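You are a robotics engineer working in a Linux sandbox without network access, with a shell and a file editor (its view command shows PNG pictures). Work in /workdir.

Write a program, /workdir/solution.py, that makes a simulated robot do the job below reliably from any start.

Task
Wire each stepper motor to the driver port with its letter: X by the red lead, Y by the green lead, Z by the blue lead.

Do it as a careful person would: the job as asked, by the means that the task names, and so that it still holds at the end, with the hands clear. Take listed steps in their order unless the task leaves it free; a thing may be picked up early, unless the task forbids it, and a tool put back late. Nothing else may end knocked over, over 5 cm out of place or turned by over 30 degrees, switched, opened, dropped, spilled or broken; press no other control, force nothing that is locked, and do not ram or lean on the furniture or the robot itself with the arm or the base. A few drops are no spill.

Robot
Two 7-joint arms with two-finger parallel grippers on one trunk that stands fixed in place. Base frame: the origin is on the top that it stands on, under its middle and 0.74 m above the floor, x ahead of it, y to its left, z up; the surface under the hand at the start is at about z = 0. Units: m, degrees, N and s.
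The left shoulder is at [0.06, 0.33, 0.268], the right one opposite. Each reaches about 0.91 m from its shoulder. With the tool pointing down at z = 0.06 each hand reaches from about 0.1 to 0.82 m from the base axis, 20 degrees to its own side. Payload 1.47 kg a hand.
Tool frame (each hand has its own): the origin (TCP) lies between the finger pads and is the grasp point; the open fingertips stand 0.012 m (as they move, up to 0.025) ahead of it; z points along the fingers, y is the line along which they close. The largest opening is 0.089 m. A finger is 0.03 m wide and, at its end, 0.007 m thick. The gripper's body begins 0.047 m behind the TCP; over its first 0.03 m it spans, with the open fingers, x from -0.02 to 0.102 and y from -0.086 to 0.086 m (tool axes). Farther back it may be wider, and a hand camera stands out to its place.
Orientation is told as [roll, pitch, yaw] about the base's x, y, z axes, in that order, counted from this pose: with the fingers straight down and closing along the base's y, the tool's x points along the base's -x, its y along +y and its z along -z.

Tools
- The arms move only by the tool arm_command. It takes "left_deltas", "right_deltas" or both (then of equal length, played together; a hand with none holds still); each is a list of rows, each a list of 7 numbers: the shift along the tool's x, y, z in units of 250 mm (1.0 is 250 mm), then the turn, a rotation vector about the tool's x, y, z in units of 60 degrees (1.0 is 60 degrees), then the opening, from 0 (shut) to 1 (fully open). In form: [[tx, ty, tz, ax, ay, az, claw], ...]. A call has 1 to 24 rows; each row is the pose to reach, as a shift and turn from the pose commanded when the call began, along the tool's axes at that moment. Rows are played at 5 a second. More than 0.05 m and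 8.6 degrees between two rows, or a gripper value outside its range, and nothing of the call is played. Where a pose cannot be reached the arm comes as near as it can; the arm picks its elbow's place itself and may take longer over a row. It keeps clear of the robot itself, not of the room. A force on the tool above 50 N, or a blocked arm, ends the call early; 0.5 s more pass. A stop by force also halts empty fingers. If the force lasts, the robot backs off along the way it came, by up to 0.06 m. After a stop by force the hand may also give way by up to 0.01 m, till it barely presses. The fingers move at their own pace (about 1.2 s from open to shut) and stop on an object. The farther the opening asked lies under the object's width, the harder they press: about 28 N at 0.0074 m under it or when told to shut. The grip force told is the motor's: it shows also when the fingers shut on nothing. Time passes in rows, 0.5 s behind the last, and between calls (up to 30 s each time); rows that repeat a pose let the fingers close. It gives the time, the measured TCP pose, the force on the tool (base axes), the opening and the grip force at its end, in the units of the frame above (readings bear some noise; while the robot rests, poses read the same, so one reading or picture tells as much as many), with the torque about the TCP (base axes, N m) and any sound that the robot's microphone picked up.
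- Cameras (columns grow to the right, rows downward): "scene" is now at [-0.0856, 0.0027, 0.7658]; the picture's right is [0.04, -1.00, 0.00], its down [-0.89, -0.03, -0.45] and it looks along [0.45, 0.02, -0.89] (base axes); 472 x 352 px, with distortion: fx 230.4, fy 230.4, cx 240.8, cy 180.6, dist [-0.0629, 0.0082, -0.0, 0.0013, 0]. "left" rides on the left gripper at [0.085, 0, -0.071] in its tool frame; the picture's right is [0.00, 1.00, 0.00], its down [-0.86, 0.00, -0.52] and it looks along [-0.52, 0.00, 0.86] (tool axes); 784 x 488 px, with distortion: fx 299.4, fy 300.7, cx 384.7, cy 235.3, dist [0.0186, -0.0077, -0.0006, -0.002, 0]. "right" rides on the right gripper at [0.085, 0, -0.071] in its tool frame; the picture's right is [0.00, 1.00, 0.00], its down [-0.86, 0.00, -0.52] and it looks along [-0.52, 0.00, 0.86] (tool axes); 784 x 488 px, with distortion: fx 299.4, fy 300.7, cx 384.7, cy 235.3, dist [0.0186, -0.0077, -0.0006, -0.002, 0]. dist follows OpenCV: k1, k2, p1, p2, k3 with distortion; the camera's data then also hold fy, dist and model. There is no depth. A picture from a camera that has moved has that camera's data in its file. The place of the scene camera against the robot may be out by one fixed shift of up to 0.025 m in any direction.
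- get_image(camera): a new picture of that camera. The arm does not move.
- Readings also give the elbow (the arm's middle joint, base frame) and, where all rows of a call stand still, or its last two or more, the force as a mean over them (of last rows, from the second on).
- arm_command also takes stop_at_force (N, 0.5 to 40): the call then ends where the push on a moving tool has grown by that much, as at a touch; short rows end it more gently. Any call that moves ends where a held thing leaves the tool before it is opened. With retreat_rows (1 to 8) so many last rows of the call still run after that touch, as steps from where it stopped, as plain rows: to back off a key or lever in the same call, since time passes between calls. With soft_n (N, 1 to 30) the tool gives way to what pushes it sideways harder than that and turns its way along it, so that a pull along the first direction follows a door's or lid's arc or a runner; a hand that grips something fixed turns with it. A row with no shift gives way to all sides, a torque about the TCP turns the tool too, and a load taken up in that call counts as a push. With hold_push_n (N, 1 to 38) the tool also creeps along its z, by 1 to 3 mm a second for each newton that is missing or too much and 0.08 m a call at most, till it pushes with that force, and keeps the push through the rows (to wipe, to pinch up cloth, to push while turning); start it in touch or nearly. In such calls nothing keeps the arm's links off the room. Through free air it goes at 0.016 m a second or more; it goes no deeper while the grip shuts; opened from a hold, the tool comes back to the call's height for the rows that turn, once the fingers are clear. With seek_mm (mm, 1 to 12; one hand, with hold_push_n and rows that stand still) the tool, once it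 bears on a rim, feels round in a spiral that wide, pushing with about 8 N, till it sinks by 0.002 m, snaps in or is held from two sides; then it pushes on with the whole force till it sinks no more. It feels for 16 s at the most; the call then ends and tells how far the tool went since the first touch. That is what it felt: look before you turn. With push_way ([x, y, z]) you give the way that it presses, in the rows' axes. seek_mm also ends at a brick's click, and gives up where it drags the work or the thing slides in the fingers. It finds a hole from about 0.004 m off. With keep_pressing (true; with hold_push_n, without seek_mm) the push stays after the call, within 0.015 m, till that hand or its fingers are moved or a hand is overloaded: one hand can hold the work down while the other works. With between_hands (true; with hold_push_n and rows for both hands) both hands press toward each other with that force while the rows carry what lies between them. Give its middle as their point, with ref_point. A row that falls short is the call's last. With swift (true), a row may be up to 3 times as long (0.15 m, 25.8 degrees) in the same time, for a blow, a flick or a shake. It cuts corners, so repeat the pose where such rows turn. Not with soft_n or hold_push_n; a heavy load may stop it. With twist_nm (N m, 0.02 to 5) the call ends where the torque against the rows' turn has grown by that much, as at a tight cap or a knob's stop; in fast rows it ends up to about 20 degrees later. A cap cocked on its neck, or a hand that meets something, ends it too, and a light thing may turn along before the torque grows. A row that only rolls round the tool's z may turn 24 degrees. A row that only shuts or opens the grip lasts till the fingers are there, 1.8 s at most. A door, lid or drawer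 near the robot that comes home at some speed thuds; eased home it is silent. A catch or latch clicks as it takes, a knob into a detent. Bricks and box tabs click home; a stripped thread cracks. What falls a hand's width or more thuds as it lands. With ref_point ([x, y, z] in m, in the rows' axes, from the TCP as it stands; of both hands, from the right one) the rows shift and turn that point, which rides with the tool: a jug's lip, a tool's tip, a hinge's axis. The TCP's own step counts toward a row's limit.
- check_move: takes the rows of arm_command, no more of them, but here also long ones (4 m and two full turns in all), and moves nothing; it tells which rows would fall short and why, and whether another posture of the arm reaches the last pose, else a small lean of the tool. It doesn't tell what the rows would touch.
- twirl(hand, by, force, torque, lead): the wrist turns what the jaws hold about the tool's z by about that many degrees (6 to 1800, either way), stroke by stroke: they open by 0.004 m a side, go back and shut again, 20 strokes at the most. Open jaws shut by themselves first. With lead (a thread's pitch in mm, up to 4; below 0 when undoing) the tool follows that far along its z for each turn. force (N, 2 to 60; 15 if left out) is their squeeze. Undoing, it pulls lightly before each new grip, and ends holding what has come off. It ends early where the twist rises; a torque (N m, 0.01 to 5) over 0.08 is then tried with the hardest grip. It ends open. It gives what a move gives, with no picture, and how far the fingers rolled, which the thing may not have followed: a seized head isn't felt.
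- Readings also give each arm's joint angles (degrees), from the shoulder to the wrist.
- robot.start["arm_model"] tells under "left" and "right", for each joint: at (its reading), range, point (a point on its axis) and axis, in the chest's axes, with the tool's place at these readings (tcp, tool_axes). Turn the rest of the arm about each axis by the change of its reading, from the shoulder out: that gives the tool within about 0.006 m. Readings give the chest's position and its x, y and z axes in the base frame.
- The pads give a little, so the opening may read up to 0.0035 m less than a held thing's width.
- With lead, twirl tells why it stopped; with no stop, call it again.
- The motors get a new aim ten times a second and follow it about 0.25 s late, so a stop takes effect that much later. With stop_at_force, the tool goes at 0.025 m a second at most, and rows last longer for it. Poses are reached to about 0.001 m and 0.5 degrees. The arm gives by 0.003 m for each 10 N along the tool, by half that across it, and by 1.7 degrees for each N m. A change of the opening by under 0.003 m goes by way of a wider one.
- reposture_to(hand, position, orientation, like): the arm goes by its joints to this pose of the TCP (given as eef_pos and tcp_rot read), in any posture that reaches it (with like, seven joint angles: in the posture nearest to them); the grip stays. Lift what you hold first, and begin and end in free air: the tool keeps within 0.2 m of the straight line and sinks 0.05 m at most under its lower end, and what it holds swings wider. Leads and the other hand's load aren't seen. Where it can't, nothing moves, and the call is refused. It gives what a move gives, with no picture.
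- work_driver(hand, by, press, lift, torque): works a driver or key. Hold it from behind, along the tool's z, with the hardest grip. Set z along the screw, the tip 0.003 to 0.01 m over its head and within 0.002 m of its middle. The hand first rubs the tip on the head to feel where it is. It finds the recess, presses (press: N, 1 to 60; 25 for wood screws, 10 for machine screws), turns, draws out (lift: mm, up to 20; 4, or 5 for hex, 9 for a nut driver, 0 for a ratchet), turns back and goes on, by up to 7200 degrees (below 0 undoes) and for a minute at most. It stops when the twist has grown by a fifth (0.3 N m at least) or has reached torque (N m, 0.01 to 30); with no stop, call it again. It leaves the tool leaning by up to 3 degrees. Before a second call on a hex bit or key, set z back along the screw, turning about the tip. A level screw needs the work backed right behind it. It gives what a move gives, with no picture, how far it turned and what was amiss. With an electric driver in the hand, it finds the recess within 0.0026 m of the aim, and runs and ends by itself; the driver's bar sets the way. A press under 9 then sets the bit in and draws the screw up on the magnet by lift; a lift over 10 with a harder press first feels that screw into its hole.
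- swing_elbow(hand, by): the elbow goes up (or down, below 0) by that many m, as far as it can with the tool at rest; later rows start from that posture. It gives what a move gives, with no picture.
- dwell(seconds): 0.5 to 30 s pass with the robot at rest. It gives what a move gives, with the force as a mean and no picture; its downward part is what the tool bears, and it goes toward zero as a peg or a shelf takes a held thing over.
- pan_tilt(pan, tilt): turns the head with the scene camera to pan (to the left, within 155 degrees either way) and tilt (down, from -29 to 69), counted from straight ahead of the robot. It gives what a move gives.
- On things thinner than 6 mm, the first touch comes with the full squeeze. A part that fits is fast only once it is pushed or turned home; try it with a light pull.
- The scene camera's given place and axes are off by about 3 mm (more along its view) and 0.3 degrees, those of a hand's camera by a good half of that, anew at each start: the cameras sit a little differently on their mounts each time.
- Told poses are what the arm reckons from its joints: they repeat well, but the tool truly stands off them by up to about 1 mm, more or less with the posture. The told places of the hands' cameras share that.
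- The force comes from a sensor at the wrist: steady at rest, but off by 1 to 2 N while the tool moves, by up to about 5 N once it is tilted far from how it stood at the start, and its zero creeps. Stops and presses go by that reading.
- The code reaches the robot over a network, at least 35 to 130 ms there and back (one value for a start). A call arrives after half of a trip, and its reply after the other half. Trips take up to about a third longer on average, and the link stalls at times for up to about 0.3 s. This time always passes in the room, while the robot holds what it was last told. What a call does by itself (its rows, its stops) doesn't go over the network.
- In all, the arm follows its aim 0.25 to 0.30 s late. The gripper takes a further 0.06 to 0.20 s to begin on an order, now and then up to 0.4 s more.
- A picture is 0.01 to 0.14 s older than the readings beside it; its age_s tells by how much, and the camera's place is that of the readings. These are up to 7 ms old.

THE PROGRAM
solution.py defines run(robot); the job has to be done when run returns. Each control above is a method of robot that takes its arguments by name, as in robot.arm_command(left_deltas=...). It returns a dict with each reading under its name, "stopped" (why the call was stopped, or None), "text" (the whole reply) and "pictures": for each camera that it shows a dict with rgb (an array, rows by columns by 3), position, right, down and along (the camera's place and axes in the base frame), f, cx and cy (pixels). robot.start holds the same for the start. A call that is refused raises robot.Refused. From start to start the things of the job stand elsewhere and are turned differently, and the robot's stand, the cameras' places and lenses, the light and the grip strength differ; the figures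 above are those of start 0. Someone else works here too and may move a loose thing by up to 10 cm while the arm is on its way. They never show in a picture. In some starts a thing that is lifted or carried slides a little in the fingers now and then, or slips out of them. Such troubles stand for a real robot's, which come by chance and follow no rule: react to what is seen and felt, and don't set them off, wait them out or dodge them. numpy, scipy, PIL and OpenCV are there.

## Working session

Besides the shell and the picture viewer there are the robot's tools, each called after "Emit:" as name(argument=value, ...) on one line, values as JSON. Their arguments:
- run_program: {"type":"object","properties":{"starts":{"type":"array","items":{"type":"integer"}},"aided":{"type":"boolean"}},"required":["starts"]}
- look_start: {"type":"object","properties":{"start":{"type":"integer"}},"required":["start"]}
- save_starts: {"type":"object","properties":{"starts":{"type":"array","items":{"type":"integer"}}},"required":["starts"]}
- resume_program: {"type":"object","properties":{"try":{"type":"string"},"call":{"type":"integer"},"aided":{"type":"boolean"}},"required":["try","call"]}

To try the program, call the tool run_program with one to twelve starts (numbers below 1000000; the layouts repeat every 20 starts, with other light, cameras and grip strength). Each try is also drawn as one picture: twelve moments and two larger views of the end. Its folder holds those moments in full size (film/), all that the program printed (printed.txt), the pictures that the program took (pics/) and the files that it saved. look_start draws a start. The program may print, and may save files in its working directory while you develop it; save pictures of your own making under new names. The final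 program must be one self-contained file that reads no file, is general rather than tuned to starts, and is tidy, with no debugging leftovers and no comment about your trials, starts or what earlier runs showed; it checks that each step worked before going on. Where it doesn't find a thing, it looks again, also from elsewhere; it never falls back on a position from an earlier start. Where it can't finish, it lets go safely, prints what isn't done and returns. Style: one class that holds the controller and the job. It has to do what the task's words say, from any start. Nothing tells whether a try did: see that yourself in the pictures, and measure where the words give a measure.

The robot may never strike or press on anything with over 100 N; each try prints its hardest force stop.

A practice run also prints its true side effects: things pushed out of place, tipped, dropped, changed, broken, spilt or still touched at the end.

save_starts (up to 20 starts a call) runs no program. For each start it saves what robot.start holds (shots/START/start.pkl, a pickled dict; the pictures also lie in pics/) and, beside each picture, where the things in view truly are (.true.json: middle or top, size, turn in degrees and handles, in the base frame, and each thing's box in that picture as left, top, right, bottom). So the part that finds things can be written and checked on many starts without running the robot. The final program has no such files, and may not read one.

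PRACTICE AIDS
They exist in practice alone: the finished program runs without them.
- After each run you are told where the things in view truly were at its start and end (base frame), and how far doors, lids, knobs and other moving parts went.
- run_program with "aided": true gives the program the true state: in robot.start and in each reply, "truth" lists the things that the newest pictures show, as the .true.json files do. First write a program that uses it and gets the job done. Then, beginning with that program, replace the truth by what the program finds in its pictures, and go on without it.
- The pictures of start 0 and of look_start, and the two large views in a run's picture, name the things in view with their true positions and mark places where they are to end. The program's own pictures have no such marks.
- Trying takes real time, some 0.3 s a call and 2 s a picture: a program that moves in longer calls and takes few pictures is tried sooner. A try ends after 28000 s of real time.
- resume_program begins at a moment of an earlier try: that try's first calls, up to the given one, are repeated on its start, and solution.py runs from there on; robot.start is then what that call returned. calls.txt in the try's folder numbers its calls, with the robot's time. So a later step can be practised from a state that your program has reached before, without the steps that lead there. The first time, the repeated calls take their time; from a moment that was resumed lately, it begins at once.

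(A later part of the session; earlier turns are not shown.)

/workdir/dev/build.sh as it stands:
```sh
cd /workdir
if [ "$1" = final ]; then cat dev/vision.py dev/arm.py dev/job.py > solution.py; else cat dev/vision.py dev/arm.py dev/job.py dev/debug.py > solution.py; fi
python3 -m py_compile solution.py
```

```bash
cd /workdir; cat dev/vision.py
```

```text
"""Wires each stepper motor to the driver port with its letter: X by the red lead, Y by the green, Z by the blue.

One hand picks a plug off the desk and lets the lead hang; the hands then take both plugs in the air, in a grip that
leaves the metal tips free, and press them into the ports beside the labels. Ports and plugs are found with the hands'
cameras. Lengths are in m and angles in degrees; a pose is a pair of a place and a matrix whose columns are its axes.
"""
import contextlib
import itertools
import math
from types import SimpleNamespace

import cv2
import numpy as np
from scipy.ndimage import map_coordinates
from scipy.optimize import least_squares
from scipy.spatial.transform import Rotation

# Geometry and cameras

UP = np.array([0.0, 0.0, 1.0])
DOWNWARD = np.diag([-1.0, 1.0, -1.0])


def unit(v):
    return v / np.linalg.norm(v, axis=-1, keepdims=True)


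def turn(vector):
    return cv2.Rodrigues(np.asarray(vector, float))[0]


def tool_axes(yaw, pitch=0.0, roll=0.0):
    return Rotation.from_euler("xyz", [roll, pitch, yaw], degrees=True).as_matrix() @ DOWNWARD


def make_view(picture, shift=0.0):
    u, _, vt = np.linalg.svd(np.array([picture["right"], picture["down"], picture["along"]]).T)
    lens = np.array([[picture["f"], 0, picture["cx"]], [0, picture.get("fy", picture["f"]), picture["cy"]], [0, 0, 1]])
    rgb = np.asarray(picture["rgb"], np.float32)
    return SimpleNamespace(rgb=rgb, grey=rgb.mean(axis=2), at=np.array(picture["position"]) + shift, axes=u @ vt,
                           lens=lens, dist=np.array(picture.get("dist", [0.0] * 5), float), masks={})


def project(view, points):
    local = (np.asarray(points, float) - view.at) @ view.axes
    depth = np.maximum(local[..., 2], 1e-3)
    x, y = np.clip(local[..., 0] / depth, -1.8, 1.8), np.clip(local[..., 1] / depth, -1.3, 1.3)
    k1, k2, p1, p2, k3 = view.dist
    r2 = x * x + y * y
    gain = 1 + r2 * (k1 + r2 * (k2 + r2 * k3))
    u = x * gain + 2 * p1 * x * y + p2 * (r2 + 2 * x * x)
    v = y * gain + p1 * (r2 + 2 * y * y) + 2 * p2 * x * y
    return np.stack([view.lens[0, 0] * u + view.lens[0, 2], view.lens[1, 1] * v + view.lens[1, 2]], axis=-1)


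def sample(image, pixels, outside=0.0):
    return map_coordinates(image, [pixels[..., 1], pixels[..., 0]], order=1, cval=outside)


# Labels

STROKES = {
    "X": [[(-5.3, -2.2), (5.3, 2.2)], [(-5.3, 2.2), (5.3, -2.2)]],
    "Y": [[(-5.3, -2.2), (1.0, 0.0), (-5.3, 2.2)], [(1.0, 0.0), (5.3, 0.0)]],
    "Z": [[(-5.3, -1.8), (-5.3, 1.9), (5.3, -1.9), (5.3, 1.9)]],
    "E": [[(-5.3, 1.8), (-5.3, -1.6), (5.3, -1.6), (5.3, 1.8)], [(0.0, -1.6), (0.0, 1.2)]],
}
# For each row of ports: its letters, their spacing, the height and size of a label, and how far behind it the port lies.
BOXES = {
    "motor": SimpleNamespace(letters="XYZ", pitch=0.126, top=0.0385, label=0.0153, setback=0.023),
    "driver": SimpleNamespace(letters="XYZE", pitch=0.042, top=0.0345, label=0.0165, setback=0.0294),
}


def level(yaw):
    """The level unit vectors ahead and to the left for a yaw in degrees."""
    c, s = np.cos(np.radians(yaw)), np.sin(np.radians(yaw))
    return np.array([c, s, 0.0]), np.array([-s, c, 0.0])


def top_view(view, centre, yaw, half, cell):
    """The picture redrawn on the level plane through centre, and the place of each of its cells."""
    ahead, left = level(yaw)
    rows, columns = (np.arange(-round(h / cell), round(h / cell) + 1) * cell for h in half)
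    places = centre + rows[:, None, None] * ahead + columns[None, :, None] * left
    pixels = project(view, places).astype(np.float32)
    return cv2.remap(view.rgb, pixels[..., 0], pixels[..., 1], cv2.INTER_LINEAR), places


def label_pattern(letter, size, cell, yaw=0.0):
    """A light square with a dark letter on a dark ground, as a top view shows it."""
    fine, count = 8, 2 * round(0.0105 / cell) + 1
    canvas = np.zeros((count * fine, count * fine), np.uint8)
    spin = turn([0, 0, np.radians(yaw)])[:2, :2]

    def pixels(points):
        return np.int32(np.round((np.array(points) @ spin.T * size / 16.5 / cell * fine + (count * fine - 1) / 2)[:, ::-1]))

    cv2.fillPoly(canvas, [pixels([(-8.25, -8.25), (-8.25, 8.25), (8.25, 8.25), (8.25, -8.25)])], 255)
    cv2.polylines(canvas, [pixels(s) for s in STROKES[letter]], False, 0, round(0.13 * size / cell * fine))
    small = cv2.resize(canvas.astype(np.float32), (count, count), interpolation=cv2.INTER_AREA)
    return cv2.GaussianBlur(small, (0, 0), 0.0005 / cell)


def likeness(image, pattern):
    return np.pad(cv2.matchTemplate(image, pattern, cv2.TM_CCOEFF_NORMED), [(size // 2,) * 2 for size in pattern.shape])


def find_label(view, box, place, yaw, reach=0.005):
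    """The label within reach of place: its middle, how well it matches, and how like each letter it is."""
    cell = 0.0005
    image, places = top_view(view, place, yaw, (reach + 0.011,) * 2, cell)
    red = np.ascontiguousarray(image[..., 0])
    patterns = {letter: label_pattern(letter, box.label, cell) for letter in box.letters}
    score = np.max([likeness(red, pattern) for pattern in patterns.values()], axis=0)
    i, j = np.unravel_index(np.argmax(score), score.shape)
    if score[i, j] <= 0:
        return SimpleNamespace(place=place, score=0.0, letters=dict.fromkeys(box.letters, 0.0))
    shift = [(c - a) / (2 * (2 * b - a - c) + 1e-9) for a, b, c in (score[i - 1:i + 2, j], score[i, j - 1:j + 2])]
    letters = {letter: float(likeness(red, pattern[8:-8, 11:-11])[i - 1:i + 2, j - 1:j + 2].max())
               for letter, pattern in patterns.items()}
    return SimpleNamespace(place=places[i, j] + cell * np.dot(shift, level(yaw)), score=float(score[i, j]), letters=letters)


def find_row(view, box):
    """The row of labels on the rig or on the driver: its yaw and the place of each letter, or None."""
    cell, count = 0.001, len(box.letters)
    image, places = top_view(view, np.array([0.27, 0.06, box.top]), 0.0, (0.21, 0.33), cell)
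    red = image[..., 0] + np.random.default_rng(0).normal(0, 1, image.shape[:2]).astype(np.float32)
    slots = (np.arange(count) - (count - 1) / 2) * box.pitch
    best = (0.0,)
    for coarse in range(-27, 28, 9):
        score = np.max([likeness(red, label_pattern(c, box.label, cell, coarse)) for c in box.letters], axis=0)
        score = cv2.dilate(np.maximum(score, 0) ** 2, np.ones((3, 3)))
        for yaw in np.arange(coarse - 4.0, coarse + 5.0):
            steps = np.round(slots[:, None] * level(yaw)[1][:2] / cell).astype(int)
            total = sum(np.roll(score, -step, axis=(0, 1)) for step in steps)
            if total.max() > best[0]:
                best = (total.max(), yaw, places[np.unravel_index(np.argmax(total), total.shape)])
    if len(best) == 1:
        return None
    _, yaw, middle = best
    labels = [find_label(view, box, middle + slot * level(yaw)[1], yaw) for slot in slots]
    scores = np.array([label.score for label in labels])
    readings = sorted((sum(label.letters[c] for label, c in zip(labels, order)), order)
                      for order in itertools.permutations(box.letters))
    if np.sum(scores > 0.72) < count - 1 or readings[-1][0] - readings[-2][0] < 0.04:
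        return None
    along, middle = np.polyfit(slots, [label.place for label in labels], 1, w=np.maximum(scores - 0.65, 1e-3))
    if abs(np.linalg.norm(along) - 1) > 0.03:
        return None
    return SimpleNamespace(yaw=np.degrees(np.arctan2(-along[0], along[1])), middle=middle, score=scores.mean(),
                           labels={c: middle + slot * along for c, slot in zip(readings[-1][1], slots)})


# Checking a hand's camera against its fingers

def finger_outline(gap):
    """Points on the outline of the open fingers in the tool frame, and beside each a point just outside."""
    edges = [((0.015, 0.0032, 0.011), (0.015, 0.006, 0.011), (0, 0, 1)),
             ((0.011, 0.0, 0.0109), (-0.009, 0.0, 0.0109), (0, -1, 1)),
             ((-0.0144, 0.0, 0.008), (-0.0144, 0.0, -0.008), (-1, -1, 0)),
             ((0.015, 0.0077, 0.0105), (0.015, 0.0077, 0.001), (1, 1, 0))]
    ends = np.array([[a, b] for a, b, _ in edges]) + [0, gap / 2, 0]
    outward = np.array([o for *_, o in edges], float)
    return np.concatenate([ends, ends * [1, -1, 1]]), np.concatenate([outward, outward * [1, -1, 1]])


def camera_shift(picture, place, axes, gap):
    """How far the hand's camera truly sits off its told place, in tool axes, judged by the open fingers."""
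    view = make_view(picture)
    image = cv2.GaussianBlur(view.grey, (0, 0), 0.6)
    ends, outward = finger_outline(gap)
    points = np.linspace(ends[:, 0], ends[:, 1], 8, axis=1)

    def pixels(local, shift):
        return project(view, place + (local - shift) @ axes.T)

    tangent = unit(pixels(ends[:, 1], 0) - pixels(ends[:, 0], 0))
    normal = tangent[:, ::-1] * [1, -1]
    normal *= np.sign(np.sum(normal * (pixels(ends[:, 0] + 1e-3 * outward, 0) - pixels(ends[:, 0], 0)), axis=1))[:, None]
    shift = np.zeros(3)
    for reach in (14.0, 5.0, 2.5):
        steps = np.arange(-reach - 1, reach + 1.01, 0.1)
        start = pixels(points, shift)
        profile = sample(image, start[:, :, None] + steps[:, None] * normal[:, None, None]).mean(axis=1)
        rise = profile[:, 20:] - profile[:, :-20]
        if reach > 3:
            rise /= profile[:, :-20] + 20
        offset = steps[10:-10][np.argmax(rise, axis=1)]

        def misfit(guess):
            return np.einsum("epi,ei->e", pixels(points, guess) - start, normal) / 8 - offset

        fit = least_squares(misfit, shift, loss="soft_l1", f_scale=0.5, x_scale=1e-3)
        shift = fit.x
    return shift, fit.fun


# Plugs and cords

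def block(back, front, wide, high):
    return np.array(list(itertools.product((back, front), (-wide / 2, wide / 2), (-high / 2, high / 2))))


def sleeve(*rings):
    around = np.linspace(0, 2 * np.pi, 8, endpoint=False)
    return np.array([[at, radius * np.cos(a), radius * np.sin(a)] for at, radius in rings for a in around])


# A plug's frame lies in the front face of its body: x toward the metal tip, y across its wide side.
BODY = block(-0.023, 0.0, 0.0146, 0.0126)
TIP = block(0.0, 0.0135, 0.012, 0.008)
RELIEF = sleeve((-0.023, 0.0056), (-0.034, 0.0031))
CORD = sleeve((-0.034, 0.0025), (-0.046, 0.0025))


def plug_axes(way, facing):
    """The axes of a plug that points along way and turns its broad face toward facing."""
    across = unit(np.cross(facing, way))
    return np.column_stack([way, across, np.cross(way, across)])


def colour_mask(view, colour):
    """For each pixel, from 0 to 1, how surely it shows the lead of that colour."""
    if colour not in view.masks:
        red, green, blue = cv2.GaussianBlur(view.rgb, (0, 0), 0.6).transpose(2, 0, 1)
        excess = {"red": 0.45 * np.minimum(red - 2 * green + blue, red - blue),
                  "green": green - np.maximum(red, blue),
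                  "blue": blue - green - 0.5 * np.abs(green - red)}[colour]
        view.masks[colour] = np.clip((excess / (red + green + blue + 12) - 0.025) / 0.035, 0, 1)
    return view.masks[colour]


def outline_distance(corners, pixels):
    """The signed distance of pixels from the convex outline of the corners, below 0 inside."""
    hull = corners[cv2.convexHull(corners.astype(np.float32), returnPoints=False)[:, 0]]
    normals = unit(np.roll(hull, -1, axis=0) - hull + 1e-9)[:, ::-1] * [1, -1]
    return np.max(normals @ pixels.T - np.sum(normals * hull, axis=1)[:, None], axis=0)


def plug_distance(view, place, axes, pixels):
    """The signed distance of pixels from the coloured part of a plug at that pose."""
    body, relief, cord, tip = (outline_distance(project(view, place + part @ axes.T), pixels)
                               for part in (BODY, RELIEF, CORD, TIP))
    if (view.at - place) @ axes[:, 0] > 0:
        body = np.maximum(body, -tip)
    return np.min([body, relief, cord], axis=0)


def fit_plug(views, colour, place, axes, margin=7):
    """Shifts and turns a plug till its outline matches the colour in all views."""
    windows = []
    for view in views:
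        corners = project(view, place + np.vstack([BODY, RELIEF[:8]]) @ axes.T)
        region = np.zeros(view.grey.shape, np.uint8)
        cv2.fillConvexPoly(region, cv2.convexHull(np.int32(corners)), 1)
        rows, columns = np.nonzero(cv2.dilate(region, np.ones((2 * margin + 1,) * 2, np.uint8)))
        windows.append((view, np.column_stack([columns, rows]).astype(float), colour_mask(view, colour)[rows, columns]))
    middle = place - 0.0115 * axes[:, 0]

    def pose(change):
        turned = axes @ turn(change[3:6] / 10)
        return middle + change[:3] / 1000 + 0.0115 * turned[:, 0], turned

    def misfit(change, blur):
        swell, offsets = change[6], change[7:].reshape(-1, 2)
        return np.concatenate([np.clip(0.5 - (plug_distance(view, *pose(change), pixels + offset) - swell) / blur, 0, 1) - seen
                               for (view, pixels, seen), offset in zip(windows, offsets)]
                              + [0.01 * change[:6], [3 * swell], 1.5 * offsets.ravel()])

    change = np.full(7 + 2 * len(views), 0.1)
    for blur in (4.0, 2.0):
        fit = least_squares(misfit, change, args=(blur,), method="lm", max_nfev=12 * len(change), ftol=1e-3)
        change = fit.x
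    place, axes = pose(change)
    return SimpleNamespace(place=place, axes=axes, misfit=2 * fit.cost / (1 + sum(seen.sum() for *_, seen in windows)))


def held_plug_shift(view, colour, place, axes):
    """How far a held plug's back face shows beyond its expected place, toward the fingertips; None if it doesn't show."""
    steps = np.arange(-0.02, 0.016, 0.0001)
    lines = [[(-0.023, side, -0.0056 - step) for step in steps] for side in (-0.0055, 0.0055)]
    seen = sample(colour_mask(view, colour), project(view, place + np.array(lines) @ axes.T)).min(axis=0) > 0.35
    edge = np.convolve(seen, np.repeat([-1 / 60, 0, 1 / 60], [60, 1, 60]), "same")
    return steps[np.argmax(edge)] if edge.max() > 0.7 else None


def thick_spots(views, colour, low, high):
    """Places between the corners low and high at which the lead is as thick as a plug in all views."""
    depths = [cv2.distanceTransform(np.uint8(colour_mask(v, colour) > 0.5), cv2.DIST_L2, 5) for v in views]
    first = views[0]
    rows, columns = np.nonzero((depths[0] >= 2.5) & (depths[0] >= cv2.dilate(depths[0], np.ones((3, 3))) - 0.5))
    if not len(rows):
        return []
    pixels = np.column_stack([columns, rows]).astype(float)[::1 + len(rows) // 1500]
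    flat = cv2.undistortPoints(pixels[:, None], first.lens, first.dist)[:, 0]
    rays = np.column_stack([flat, np.ones(len(flat))]) @ first.axes.T
    points = (first.at + rays[:, None] * np.arange(0.08, 0.6, 0.002)[:, None]).reshape(-1, 3)
    points = points[np.all((points > low) & (points < high), axis=1)]
    radii = np.array([sample(d, project(v, points)) * ((points - v.at) @ v.axes[:, 2]) / v.lens[0, 0]
                      for v, d in zip(views, depths)])
    radius = np.where(radii.max(axis=0) < 0.014, radii.min(axis=0), 0)
    spots = []
    while len(spots) < 5 and radius.max(initial=0) > 0.0046:
        near = np.linalg.norm(points - points[np.argmax(radius)], axis=1) < 0.022
        spots.append(points[near & (radius > 0.85 * radius.max())].mean(axis=0))
        radius[near] = 0
    return spots


def find_plugs(views, colour, low, high, limit=0.12):
    """The poses of the plugs of that colour between the corners low and high, the best match first."""
    ways = unit(np.random.default_rng(0).normal(size=(1500, 3)))
    steps = np.array([-22, -18, -10, -7, 7, 10, 14, 18, 22, 26, 30]) / 1000
    plugs = []
    for spot in thick_spots(views, colour, low, high):
        points = spot - ways[:, None] * steps[:, None]
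        seen = np.mean([sample(colour_mask(v, colour), project(v, points)) for v in views], axis=0)
        score = seen @ np.where(steps < -0.015, -1.0, 1.0)
        guesses = []
        for _ in range(3):
            near = ways @ ways[np.argmax(score)] > 0.6
            way = unit(ways[near & (score > score.max() - 0.15)].mean(axis=0))
            guesses.append(fit_plug(views, colour, spot + 0.0115 * way, plug_axes(way, UP + [0.01, 0, 0])))
            score[near] = -9
            if guesses[-1].misfit < 0.05:
                break
        rough = min(guesses, key=lambda plug: plug.misfit)
        fits = [fit_plug(views, colour, rough.place, rough.axes @ turn([roll, 0, 0]), 4) for roll in np.radians([0, 45, 90, 135])]
        plugs.append(min(fits, key=lambda plug: plug.misfit))
    plugs.sort(key=lambda plug: plug.misfit)
    return [(plug.place, plug.axes) for i, plug in enumerate(plugs)
            if plug.misfit < limit and all(np.linalg.norm(plug.place - better.place) > 0.026 for better in plugs[:i])]


def free_cord(views, colour, others, low, high):
    """Places at which the cord of that colour lies alone on the desk, each with the way that it runs."""
    def seen(shade, points):
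        return np.array([sample(cv2.dilate(colour_mask(v, shade), np.ones((3, 3))), project(v, points)) > 0.5 for v in views])

    points = np.array(list(itertools.product(np.arange(low[0], high[0], 0.003), np.arange(low[1], high[1], 0.003), [0.003])))
    points = points[seen(colour, points).all(axis=0)]
    frames = np.array([level(yaw) for yaw in range(0, 180, 10)])
    along = np.array([(step, 0.0) for step in np.linspace(-0.015, 0.015, 7)]) @ frames
    sides = -0.024, -0.02, -0.016, 0.016, 0.02, 0.024
    beside = np.array(list(itertools.product(np.linspace(-0.018, 0.018, 9), sides))) @ frames
    straight = seen(colour, points[:, None, None] + along).mean(axis=(0, 3))
    crowded = np.max([seen(shade, points[:, None, None] + beside).all(axis=0).mean(axis=2) for shade in others], axis=0)
    score = straight - 5 * crowded
    return [(point, frames[np.argmax(row), 0]) for point, row in zip(points, score) if row.max() > 0.85]
```

```bash
cd /workdir; ls runs | tail -30; cat runs/033_start260/printed.txt; ls runs/033_start260
```

```text
031_start218
031_start219
031_start223
031_start224
031_start226
031_start230
032_start240
032_start241
032_start242
032_start244
032_start245
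032_start247
032_start248
032_start249
032_start250
032_start252
032_start254
032_start256
033_start260
033_start263
033_start264
033_start266
033_start267
033_start270
033_start271
033_start273
033_start275
033_start277
033_start278
033_start279
Setback: the green plug is not where it was expected.
Setback: the green plug is not where it was expected.
Setback: the green plug is not where it was expected.
Setback: the green plug is not where it was expected.
Setback: a move was stopped.
Setback: the green plug is not where it was expected.
Setback: the green plug is not where it was expected.
Setback: the green plug is not where it was expected.
Setback: no part of the green lead lies free to be taken.
Setback: no part of the green lead lies free to be taken.
Setback: no part of the green lead lies free to be taken.
Setback: no part of the green lead lies free to be taken.
Setback: the fingers missed the lead.
Setback: no part of the green lead lies free to be taken.
Setback: no part of the green lead lies free to be taken.
Setback: no part of the green lead lies free to be taken.
Setback: no part of the green lead lies free to be taken.
Setback: no part of the green lead lies free to be taken.
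Setback: no part of the green lead lies free to be taken.
Setback: no part of the green lead lies free to be taken.
Setback: no part of the green lead lies free to be taken.
Setback: no part of the green lead lies free to be taken.
Setback: no part of the green lead lies free to be taken.
Setback: no part of the green lead lies free to be taken.
Setback: no part of the green lead lies free to be taken.
Setback: no part of the green lead lies free to be taken.
Setback: no part of the green lead lies free to be taken.
Setback: no part of the green lead lies free to be taken.
Setback: no part of the green lead lies free to be taken.
Setback: no part of the green lead lies free to be taken.
Setback: no part of the green lead lies free to be taken.
Setback: no part of the green lead lies free to be taken.
Setback: no part of the green lead lies free to be taken.
Setback: no part of the green lead lies free to be taken.
Setback: no part of the green lead lies free to be taken.
Setback: no part of the green lead lies free to be taken.
Setback: no part of the green lead lies free to be taken.
Setback: no part of the green lead lies free to be taken.
Setback: no part of the green lead lies free to be taken.
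Setback: no part of the green lead lies free to be taken.
Not done: the green lead is not in the motor's Y port.
Not done: the green lead is not in the driver's Y port.
Not done: the blue lead is not in the motor's Z port.
Not done: the blue lead is not in the driver's Z port.
calls.txt
film
film.png
pics
printed.txt
solution.py
```

View /workdir/start0/pics/000_scene.png

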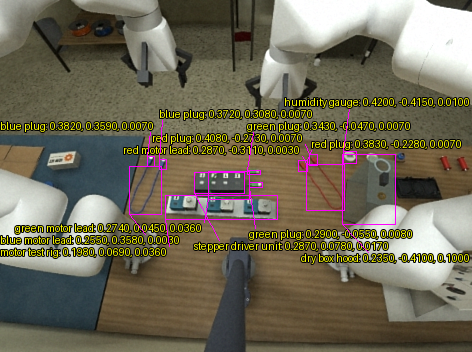

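View /workdir/runs/033_start260/film.png

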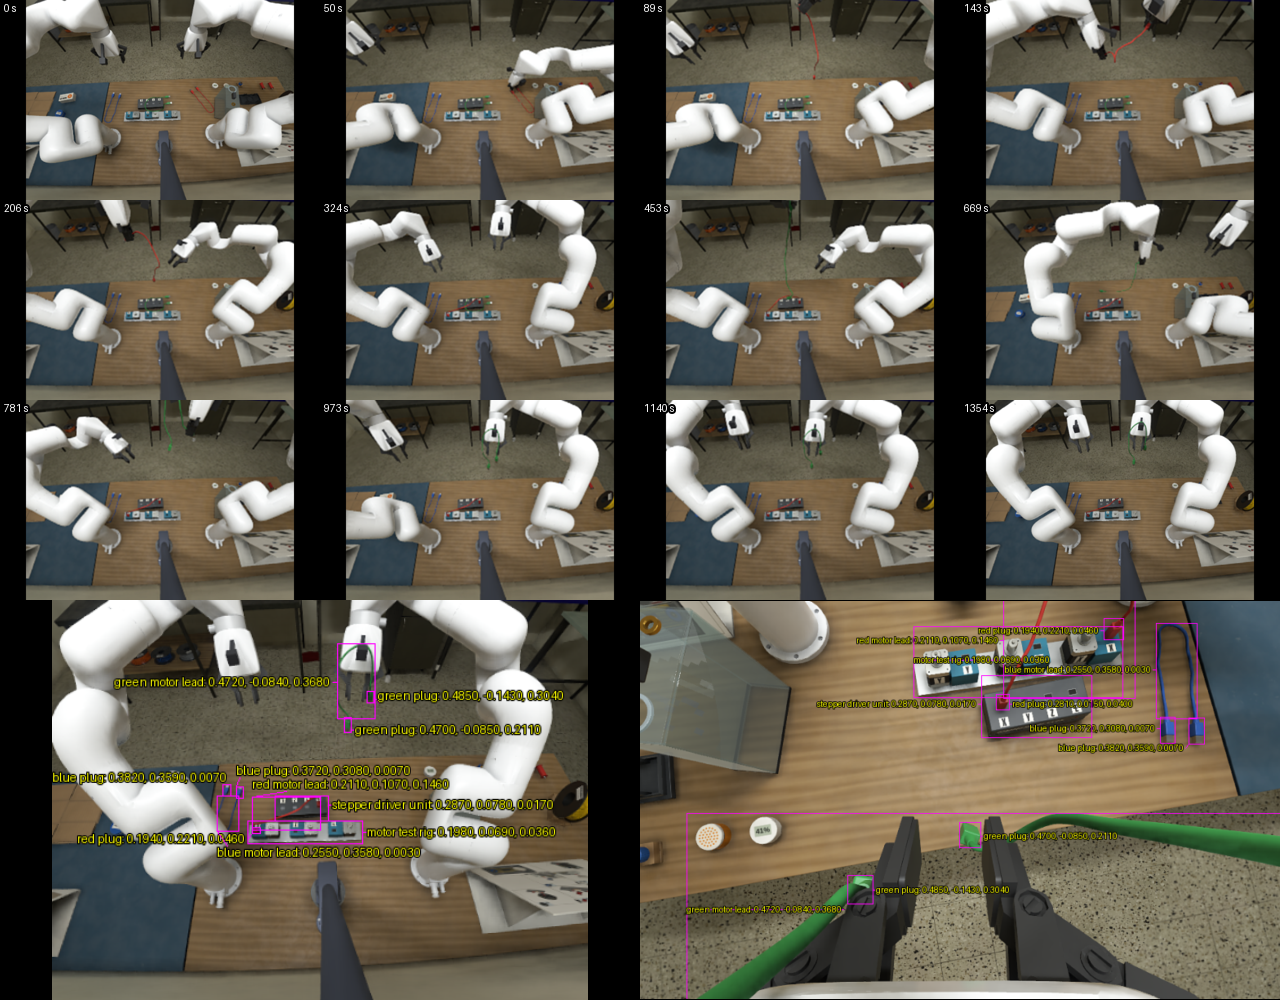

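```bash
cd /workdir; cat dev/lib.py; cat dev/pn.py; cat dev/resume.py; ls runs/032_start240 | head -50; python3 dev/t51.py
```

```text
import pickle,glob,sys,time,json,re
exec(open('dev/vision.py').read()); exec(open('dev/arm.py').read()); exec(open('dev/job.py').read())
np.set_printoptions(precision=1,suppress=True,linewidth=200)
def load(run,n):
    r=pickle.load(open(glob.glob(f'runs/{run}/{n:03d}_*.pkl')[0],'rb'))
    h,p=list(r['pictures'].items())[0]; s=r['state']
    r['poses']={k:(np.array(s[k+'_eef_pos']),tool_axes(*s[k+'_tcp_rot'][::-1])) for k in HANDS}
    v=make_view(p,r['poses'][h][1]@r['shift'][h]); v.r=r; v.hand=h
    return v
def crop(v,place,axes=None,half=45,k=4,mask=None,parts=None):
    c=project(v,place-(0 if axes is None else 0.011*axes[:,0]))
    M=np.array([[k,0,k*(half-c[0])],[0,k,k*(half-c[1])]])
    src=v.rgb[:,:,::-1] if mask is None else np.dstack([colour_mask(v,mask)*255]*3)
    im=np.ascontiguousarray(np.uint8(np.clip(cv2.warpAffine(np.ascontiguousarray(src),M,(2*half*k,)*2,flags=cv2.INTER_CUBIC),0,255)))
    if axes is not None:
        for part in parts or (BODY,TIP,RELIEF):
            q=(project(v,place+part@axes.T)-c+half)*k
            cv2.polylines(im,[np.int32(cv2.convexHull(q.astype(np.float32))*8)],True,(0,255,255),1,cv2.LINE_AA,3)
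    return im
def sheet(ims,cols,out='view/a.png'):
    ims=list(ims)
    while len(ims)%cols: ims.append(ims[0]*0)
    cv2.imwrite(out,np.vstack([np.hstack(ims[i:i+cols]) for i in range(0,len(ims),cols)]))
def tplugs(v,colour): return [t for t in v.r.get('truth') or [] if t['name']==colour+' plug']
import sys,cv2,numpy as np
out=sys.argv[1]; cols=int(sys.argv[2]); k=float(sys.argv[3]); d=sys.argv[4]; ims=[]
import glob
for f in sys.argv[5:]:
    f=glob.glob(f'runs/{d}/pics/{f}_*.png')[0]
    im=cv2.resize(cv2.imread(f),None,fx=k,fy=k,interpolation=cv2.INTER_AREA)
    cv2.putText(im,f.split('/')[-1][:-4],(5,15),0,0.5,(0,255,255),1); ims.append(im)
while len(ims)%cols: ims.append(ims[0]*0)
cv2.imwrite(out,np.vstack([np.hstack(ims[i:i+cols]) for i in range(0,len(ims),cols)]))
# python3 dev/resume.py RUN CALL [max setbacks]: builds solution.py to go on from that step
import pickle,sys,os
os.system('sh dev/build.sh')
s=pickle.load(open(f'runs/{sys.argv[1]}/steps.dat','rb')); n=int(sys.argv[2])
open('solution.py','a').write(f"\nRESUME = {n}, {s[n]!r}, {int(sys.argv[3]) if len(sys.argv)>3 else 99}\n")
001_survey_r.pkl
002_survey_l.pkl
003_pick_r.pkl
004_pick_r.pkl
005_pick_r.pkl
006_catch_l.pkl
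007_catch_l.pkl
008_catch_l.pkl
009_catch_l.pkl
010_catch_l.pkl
011_catch_r.pkl
012_catch_r.pkl
013_catch_r.pkl
014_catch_r.pkl
015_catch_r.pkl
016_catch_l.pkl
017_catch_l.pkl
018_catch_l.pkl
019_catch_l.pkl
020_catch_l.pkl
021_catch_l.pkl
022_catch_l.pkl
023_catch_l.pkl
024_catch_l.pkl
025_catch_l.pkl
026_insert_r.pkl
027_insert_l.pkl
028_insert_l.pkl
029_insert_r.pkl
030_insert_l.pkl
031_insert_r.pkl
032_survey_r.pkl
033_survey_l.pkl
034_pick_l.pkl
035_pick_l.pkl
036_pick_l.pkl
037_catch_r.pkl
038_catch_r.pkl
039_catch_r.pkl
040_catch_r.pkl
041_catch_r.pkl
042_catch_r.pkl
043_catch_r.pkl
044_catch_r.pkl
045_catch_r.pkl
046_catch_r.pkl
047_catch_l.pkl
048_catch_l.pkl
049_catch_l.pkl
050_catch_l.pkl
right 0 [(-60, 0.22, 36), (-60, 0.28, 35), (-60, 0.35, 35), (-75, 0.22, 36), (-75, 0.28, 35), (-75, 0.35, 35), (-85, 0.22, 36), (-85, 0.28, 35), (-85, 0.35, 35)]
right -30 [(-60, 0.22, 33), (-60, 0.28, 33), (-60, 0.35, 33), (-75, 0.22, 33), (-75, 0.28, 33), (-75, 0.35, 33), (-85, 0.22, 21), (-85, 0.28, 28), (-85, 0.35, 33)]
right -50 [(-60, 0.22, 14), (-60, 0.28, 14), (-60, 0.35, 14), (-75, 0.22, 12), (-75, 0.28, 14), (-75, 0.35, 14), (-85, 0.22, 0), (-85, 0.28, 6), (-85, 0.35, 14)]
right -70 [(-60, 0.22, 0), (-60, 0.28, 0), (-60, 0.35, 0), (-75, 0.22, 0), (-75, 0.28, 0), (-75, 0.35, 0), (-85, 0.22, 0), (-85, 0.28, 0), (-85, 0.35, 0)]
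right -90 [(-60, 0.22, 0), (-60, 0.28, 0), (-60, 0.35, 6), (-75, 0.22, 0), (-75, 0.28, 2), (-75, 0.35, 3), (-85, 0.22, 0), (-85, 0.28, 0), (-85, 0.35, 3)]
right -110 [(-60, 0.22, 21), (-60, 0.28, 26), (-60, 0.35, 32), (-75, 0.22, 24), (-75, 0.28, 28), (-75, 0.35, 32), (-85, 0.22, 25), (-85, 0.28, 28), (-85, 0.35, 32)]
right far [(130, [25, 22, 20]), (165, [25, 22, 19]), (100, [24, 0, 10])]
right down [33, 0]
right far [(130, [28, 25, 25]), (165, [27, 23, 23]), (100, [26, 21, 22])]
right down [19, 13]
right far [(130, [21, 0, 0]), (165, [21, 0, 0]), (100, [3, 0, 0])]
right down [19, 14]
left 0 [(-60, 0.22, 34), (-60, 0.28, 34), (-60, 0.35, 34), (-75, 0.22, 32), (-75, 0.28, 33), (-75, 0.35, 34), (-85, 0.22, 30), (-85, 0.28, 31), (-85, 0.35, 34)]
left -30 [(-60, 0.22, 28), (-60, 0.28, 28), (-60, 0.35, 28), (-75, 0.22, 21), (-75, 0.28, 24), (-75, 0.35, 28), (-85, 0.22, 11), (-85, 0.28, 20), (-85, 0.35, 24)]
left -50 [(-60, 0.22, 8), (-60, 0.28, 6), (-60, 0.35, 7), (-75, 0.22, 0), (-75, 0.28, 5), (-75, 0.35, 3), (-85, 0.22, 0), (-85, 0.28, 0), (-85, 0.35, 1)]
left -70 [(-60, 0.22, 0), (-60, 0.28, 0), (-60, 0.35, 0), (-75, 0.22, 0), (-75, 0.28, 0), (-75, 0.35, 0), (-85, 0.22, 0), (-85, 0.28, 0), (-85, 0.35, 0)]
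left -90 [(-60, 0.22, 7), (-60, 0.28, 12), (-60, 0.35, 18), (-75, 0.22, 11), (-75, 0.28, 16), (-75, 0.35, 18), (-85, 0.22, 12), (-85, 0.28, 15), (-85, 0.35, 18)]
left -110 [(-60, 0.22, 32), (-60, 0.28, 34), (-60, 0.35, 34), (-75, 0.22, 34), (-75, 0.28, 34), (-75, 0.35, 34), (-85, 0.22, 34), (-85, 0.28, 34), (-85, 0.35, 34)]
left far [(130, [25, 22, 20]), (165, [25, 22, 20]), (100, [24, 0, 10])]
left down [33, 32]
left far [(130, [28, 25, 25]), (165, [27, 23, 23]), (100, [26, 21, 22])]
left down [19, 18]
left far [(130, [21, 0, 0]), (165, [21, 0, 0]), (100, [3, 0, 0])]
left down [19, 18]
030_start200 [[0, 115, 0]]; 030_start201 [[0, 0, 0]]; 030_start202 [[0, 0, 0]]; 030_start203 [[0, 0, 0]]; 030_start204 [[0, 0, 0]]; 030_start205 [[0, 0, 0]]; 030_start206 [[0, 0, 0]]; 030_start207 [[0, 0, 0]]; 030_start208 [[0, 0, 0]]; 030_start209 [[0, 0, 0]]; 030_start210 [[0, 0, 0]]; 030_start211 [[0, 0, 0]]; 031_start212 [[0, 0, 0]]; 031_start213 [[0, 0, 0]]; 031_start214 [[0, 0, 0]]; 031_start215 [[0, 0, 0]]; 031_start216 [[0, 0, 0]]; 031_start217 [[0, 0, 0]]; 031_start218 [[0, 0, 0]]; 031_start219 [[0, 0, 0]]; 031_start223 [[0, 0, 0]]; 031_start224 [[0, 0, 0]]; 031_start226 [[0, 0, 0]]; 031_start230 [[0, 0, 0]]; 032_start240 [[0, 120, 0], [119, 116, 0], [123, 133, 0]]; 032_start241 [[0, 0, 0], [105, 0, 0], [106, 121, 0]]; 032_start242 [[0, 0, 0], [129, 0, 0], [130, 134, 0]]; 032_start244 [[0, 0, 0], [114, 0, 0], [115, 144, 0]]; 032_start245 [[0, 0, 0], [120, 0, 0], [72, 264, 0]]; 032_start247 [[0, 0, 0], [119, 0, 0], [125, 143, 0]]; 032_start248 [[0, 0, 0], [124, 0, 0], [127, 139, 0]]; 032_start249 [[0, 0, 0], [126, 0, 0], [128, 131, 0]]; 032_start250 [[0, 0, 0], [127, 0, 0], [124, 116, 0]]; 032_start252 [[0, 0, 0], [121, 0, 0], [119, 129, 0]]; 032_start254 [[0, 0, 0], [115, 0, 0],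 [100, 174, 0]]; 032_start256 [[0, 0, 0], [130, 0, 0], [125, 147, 0]]; 
```

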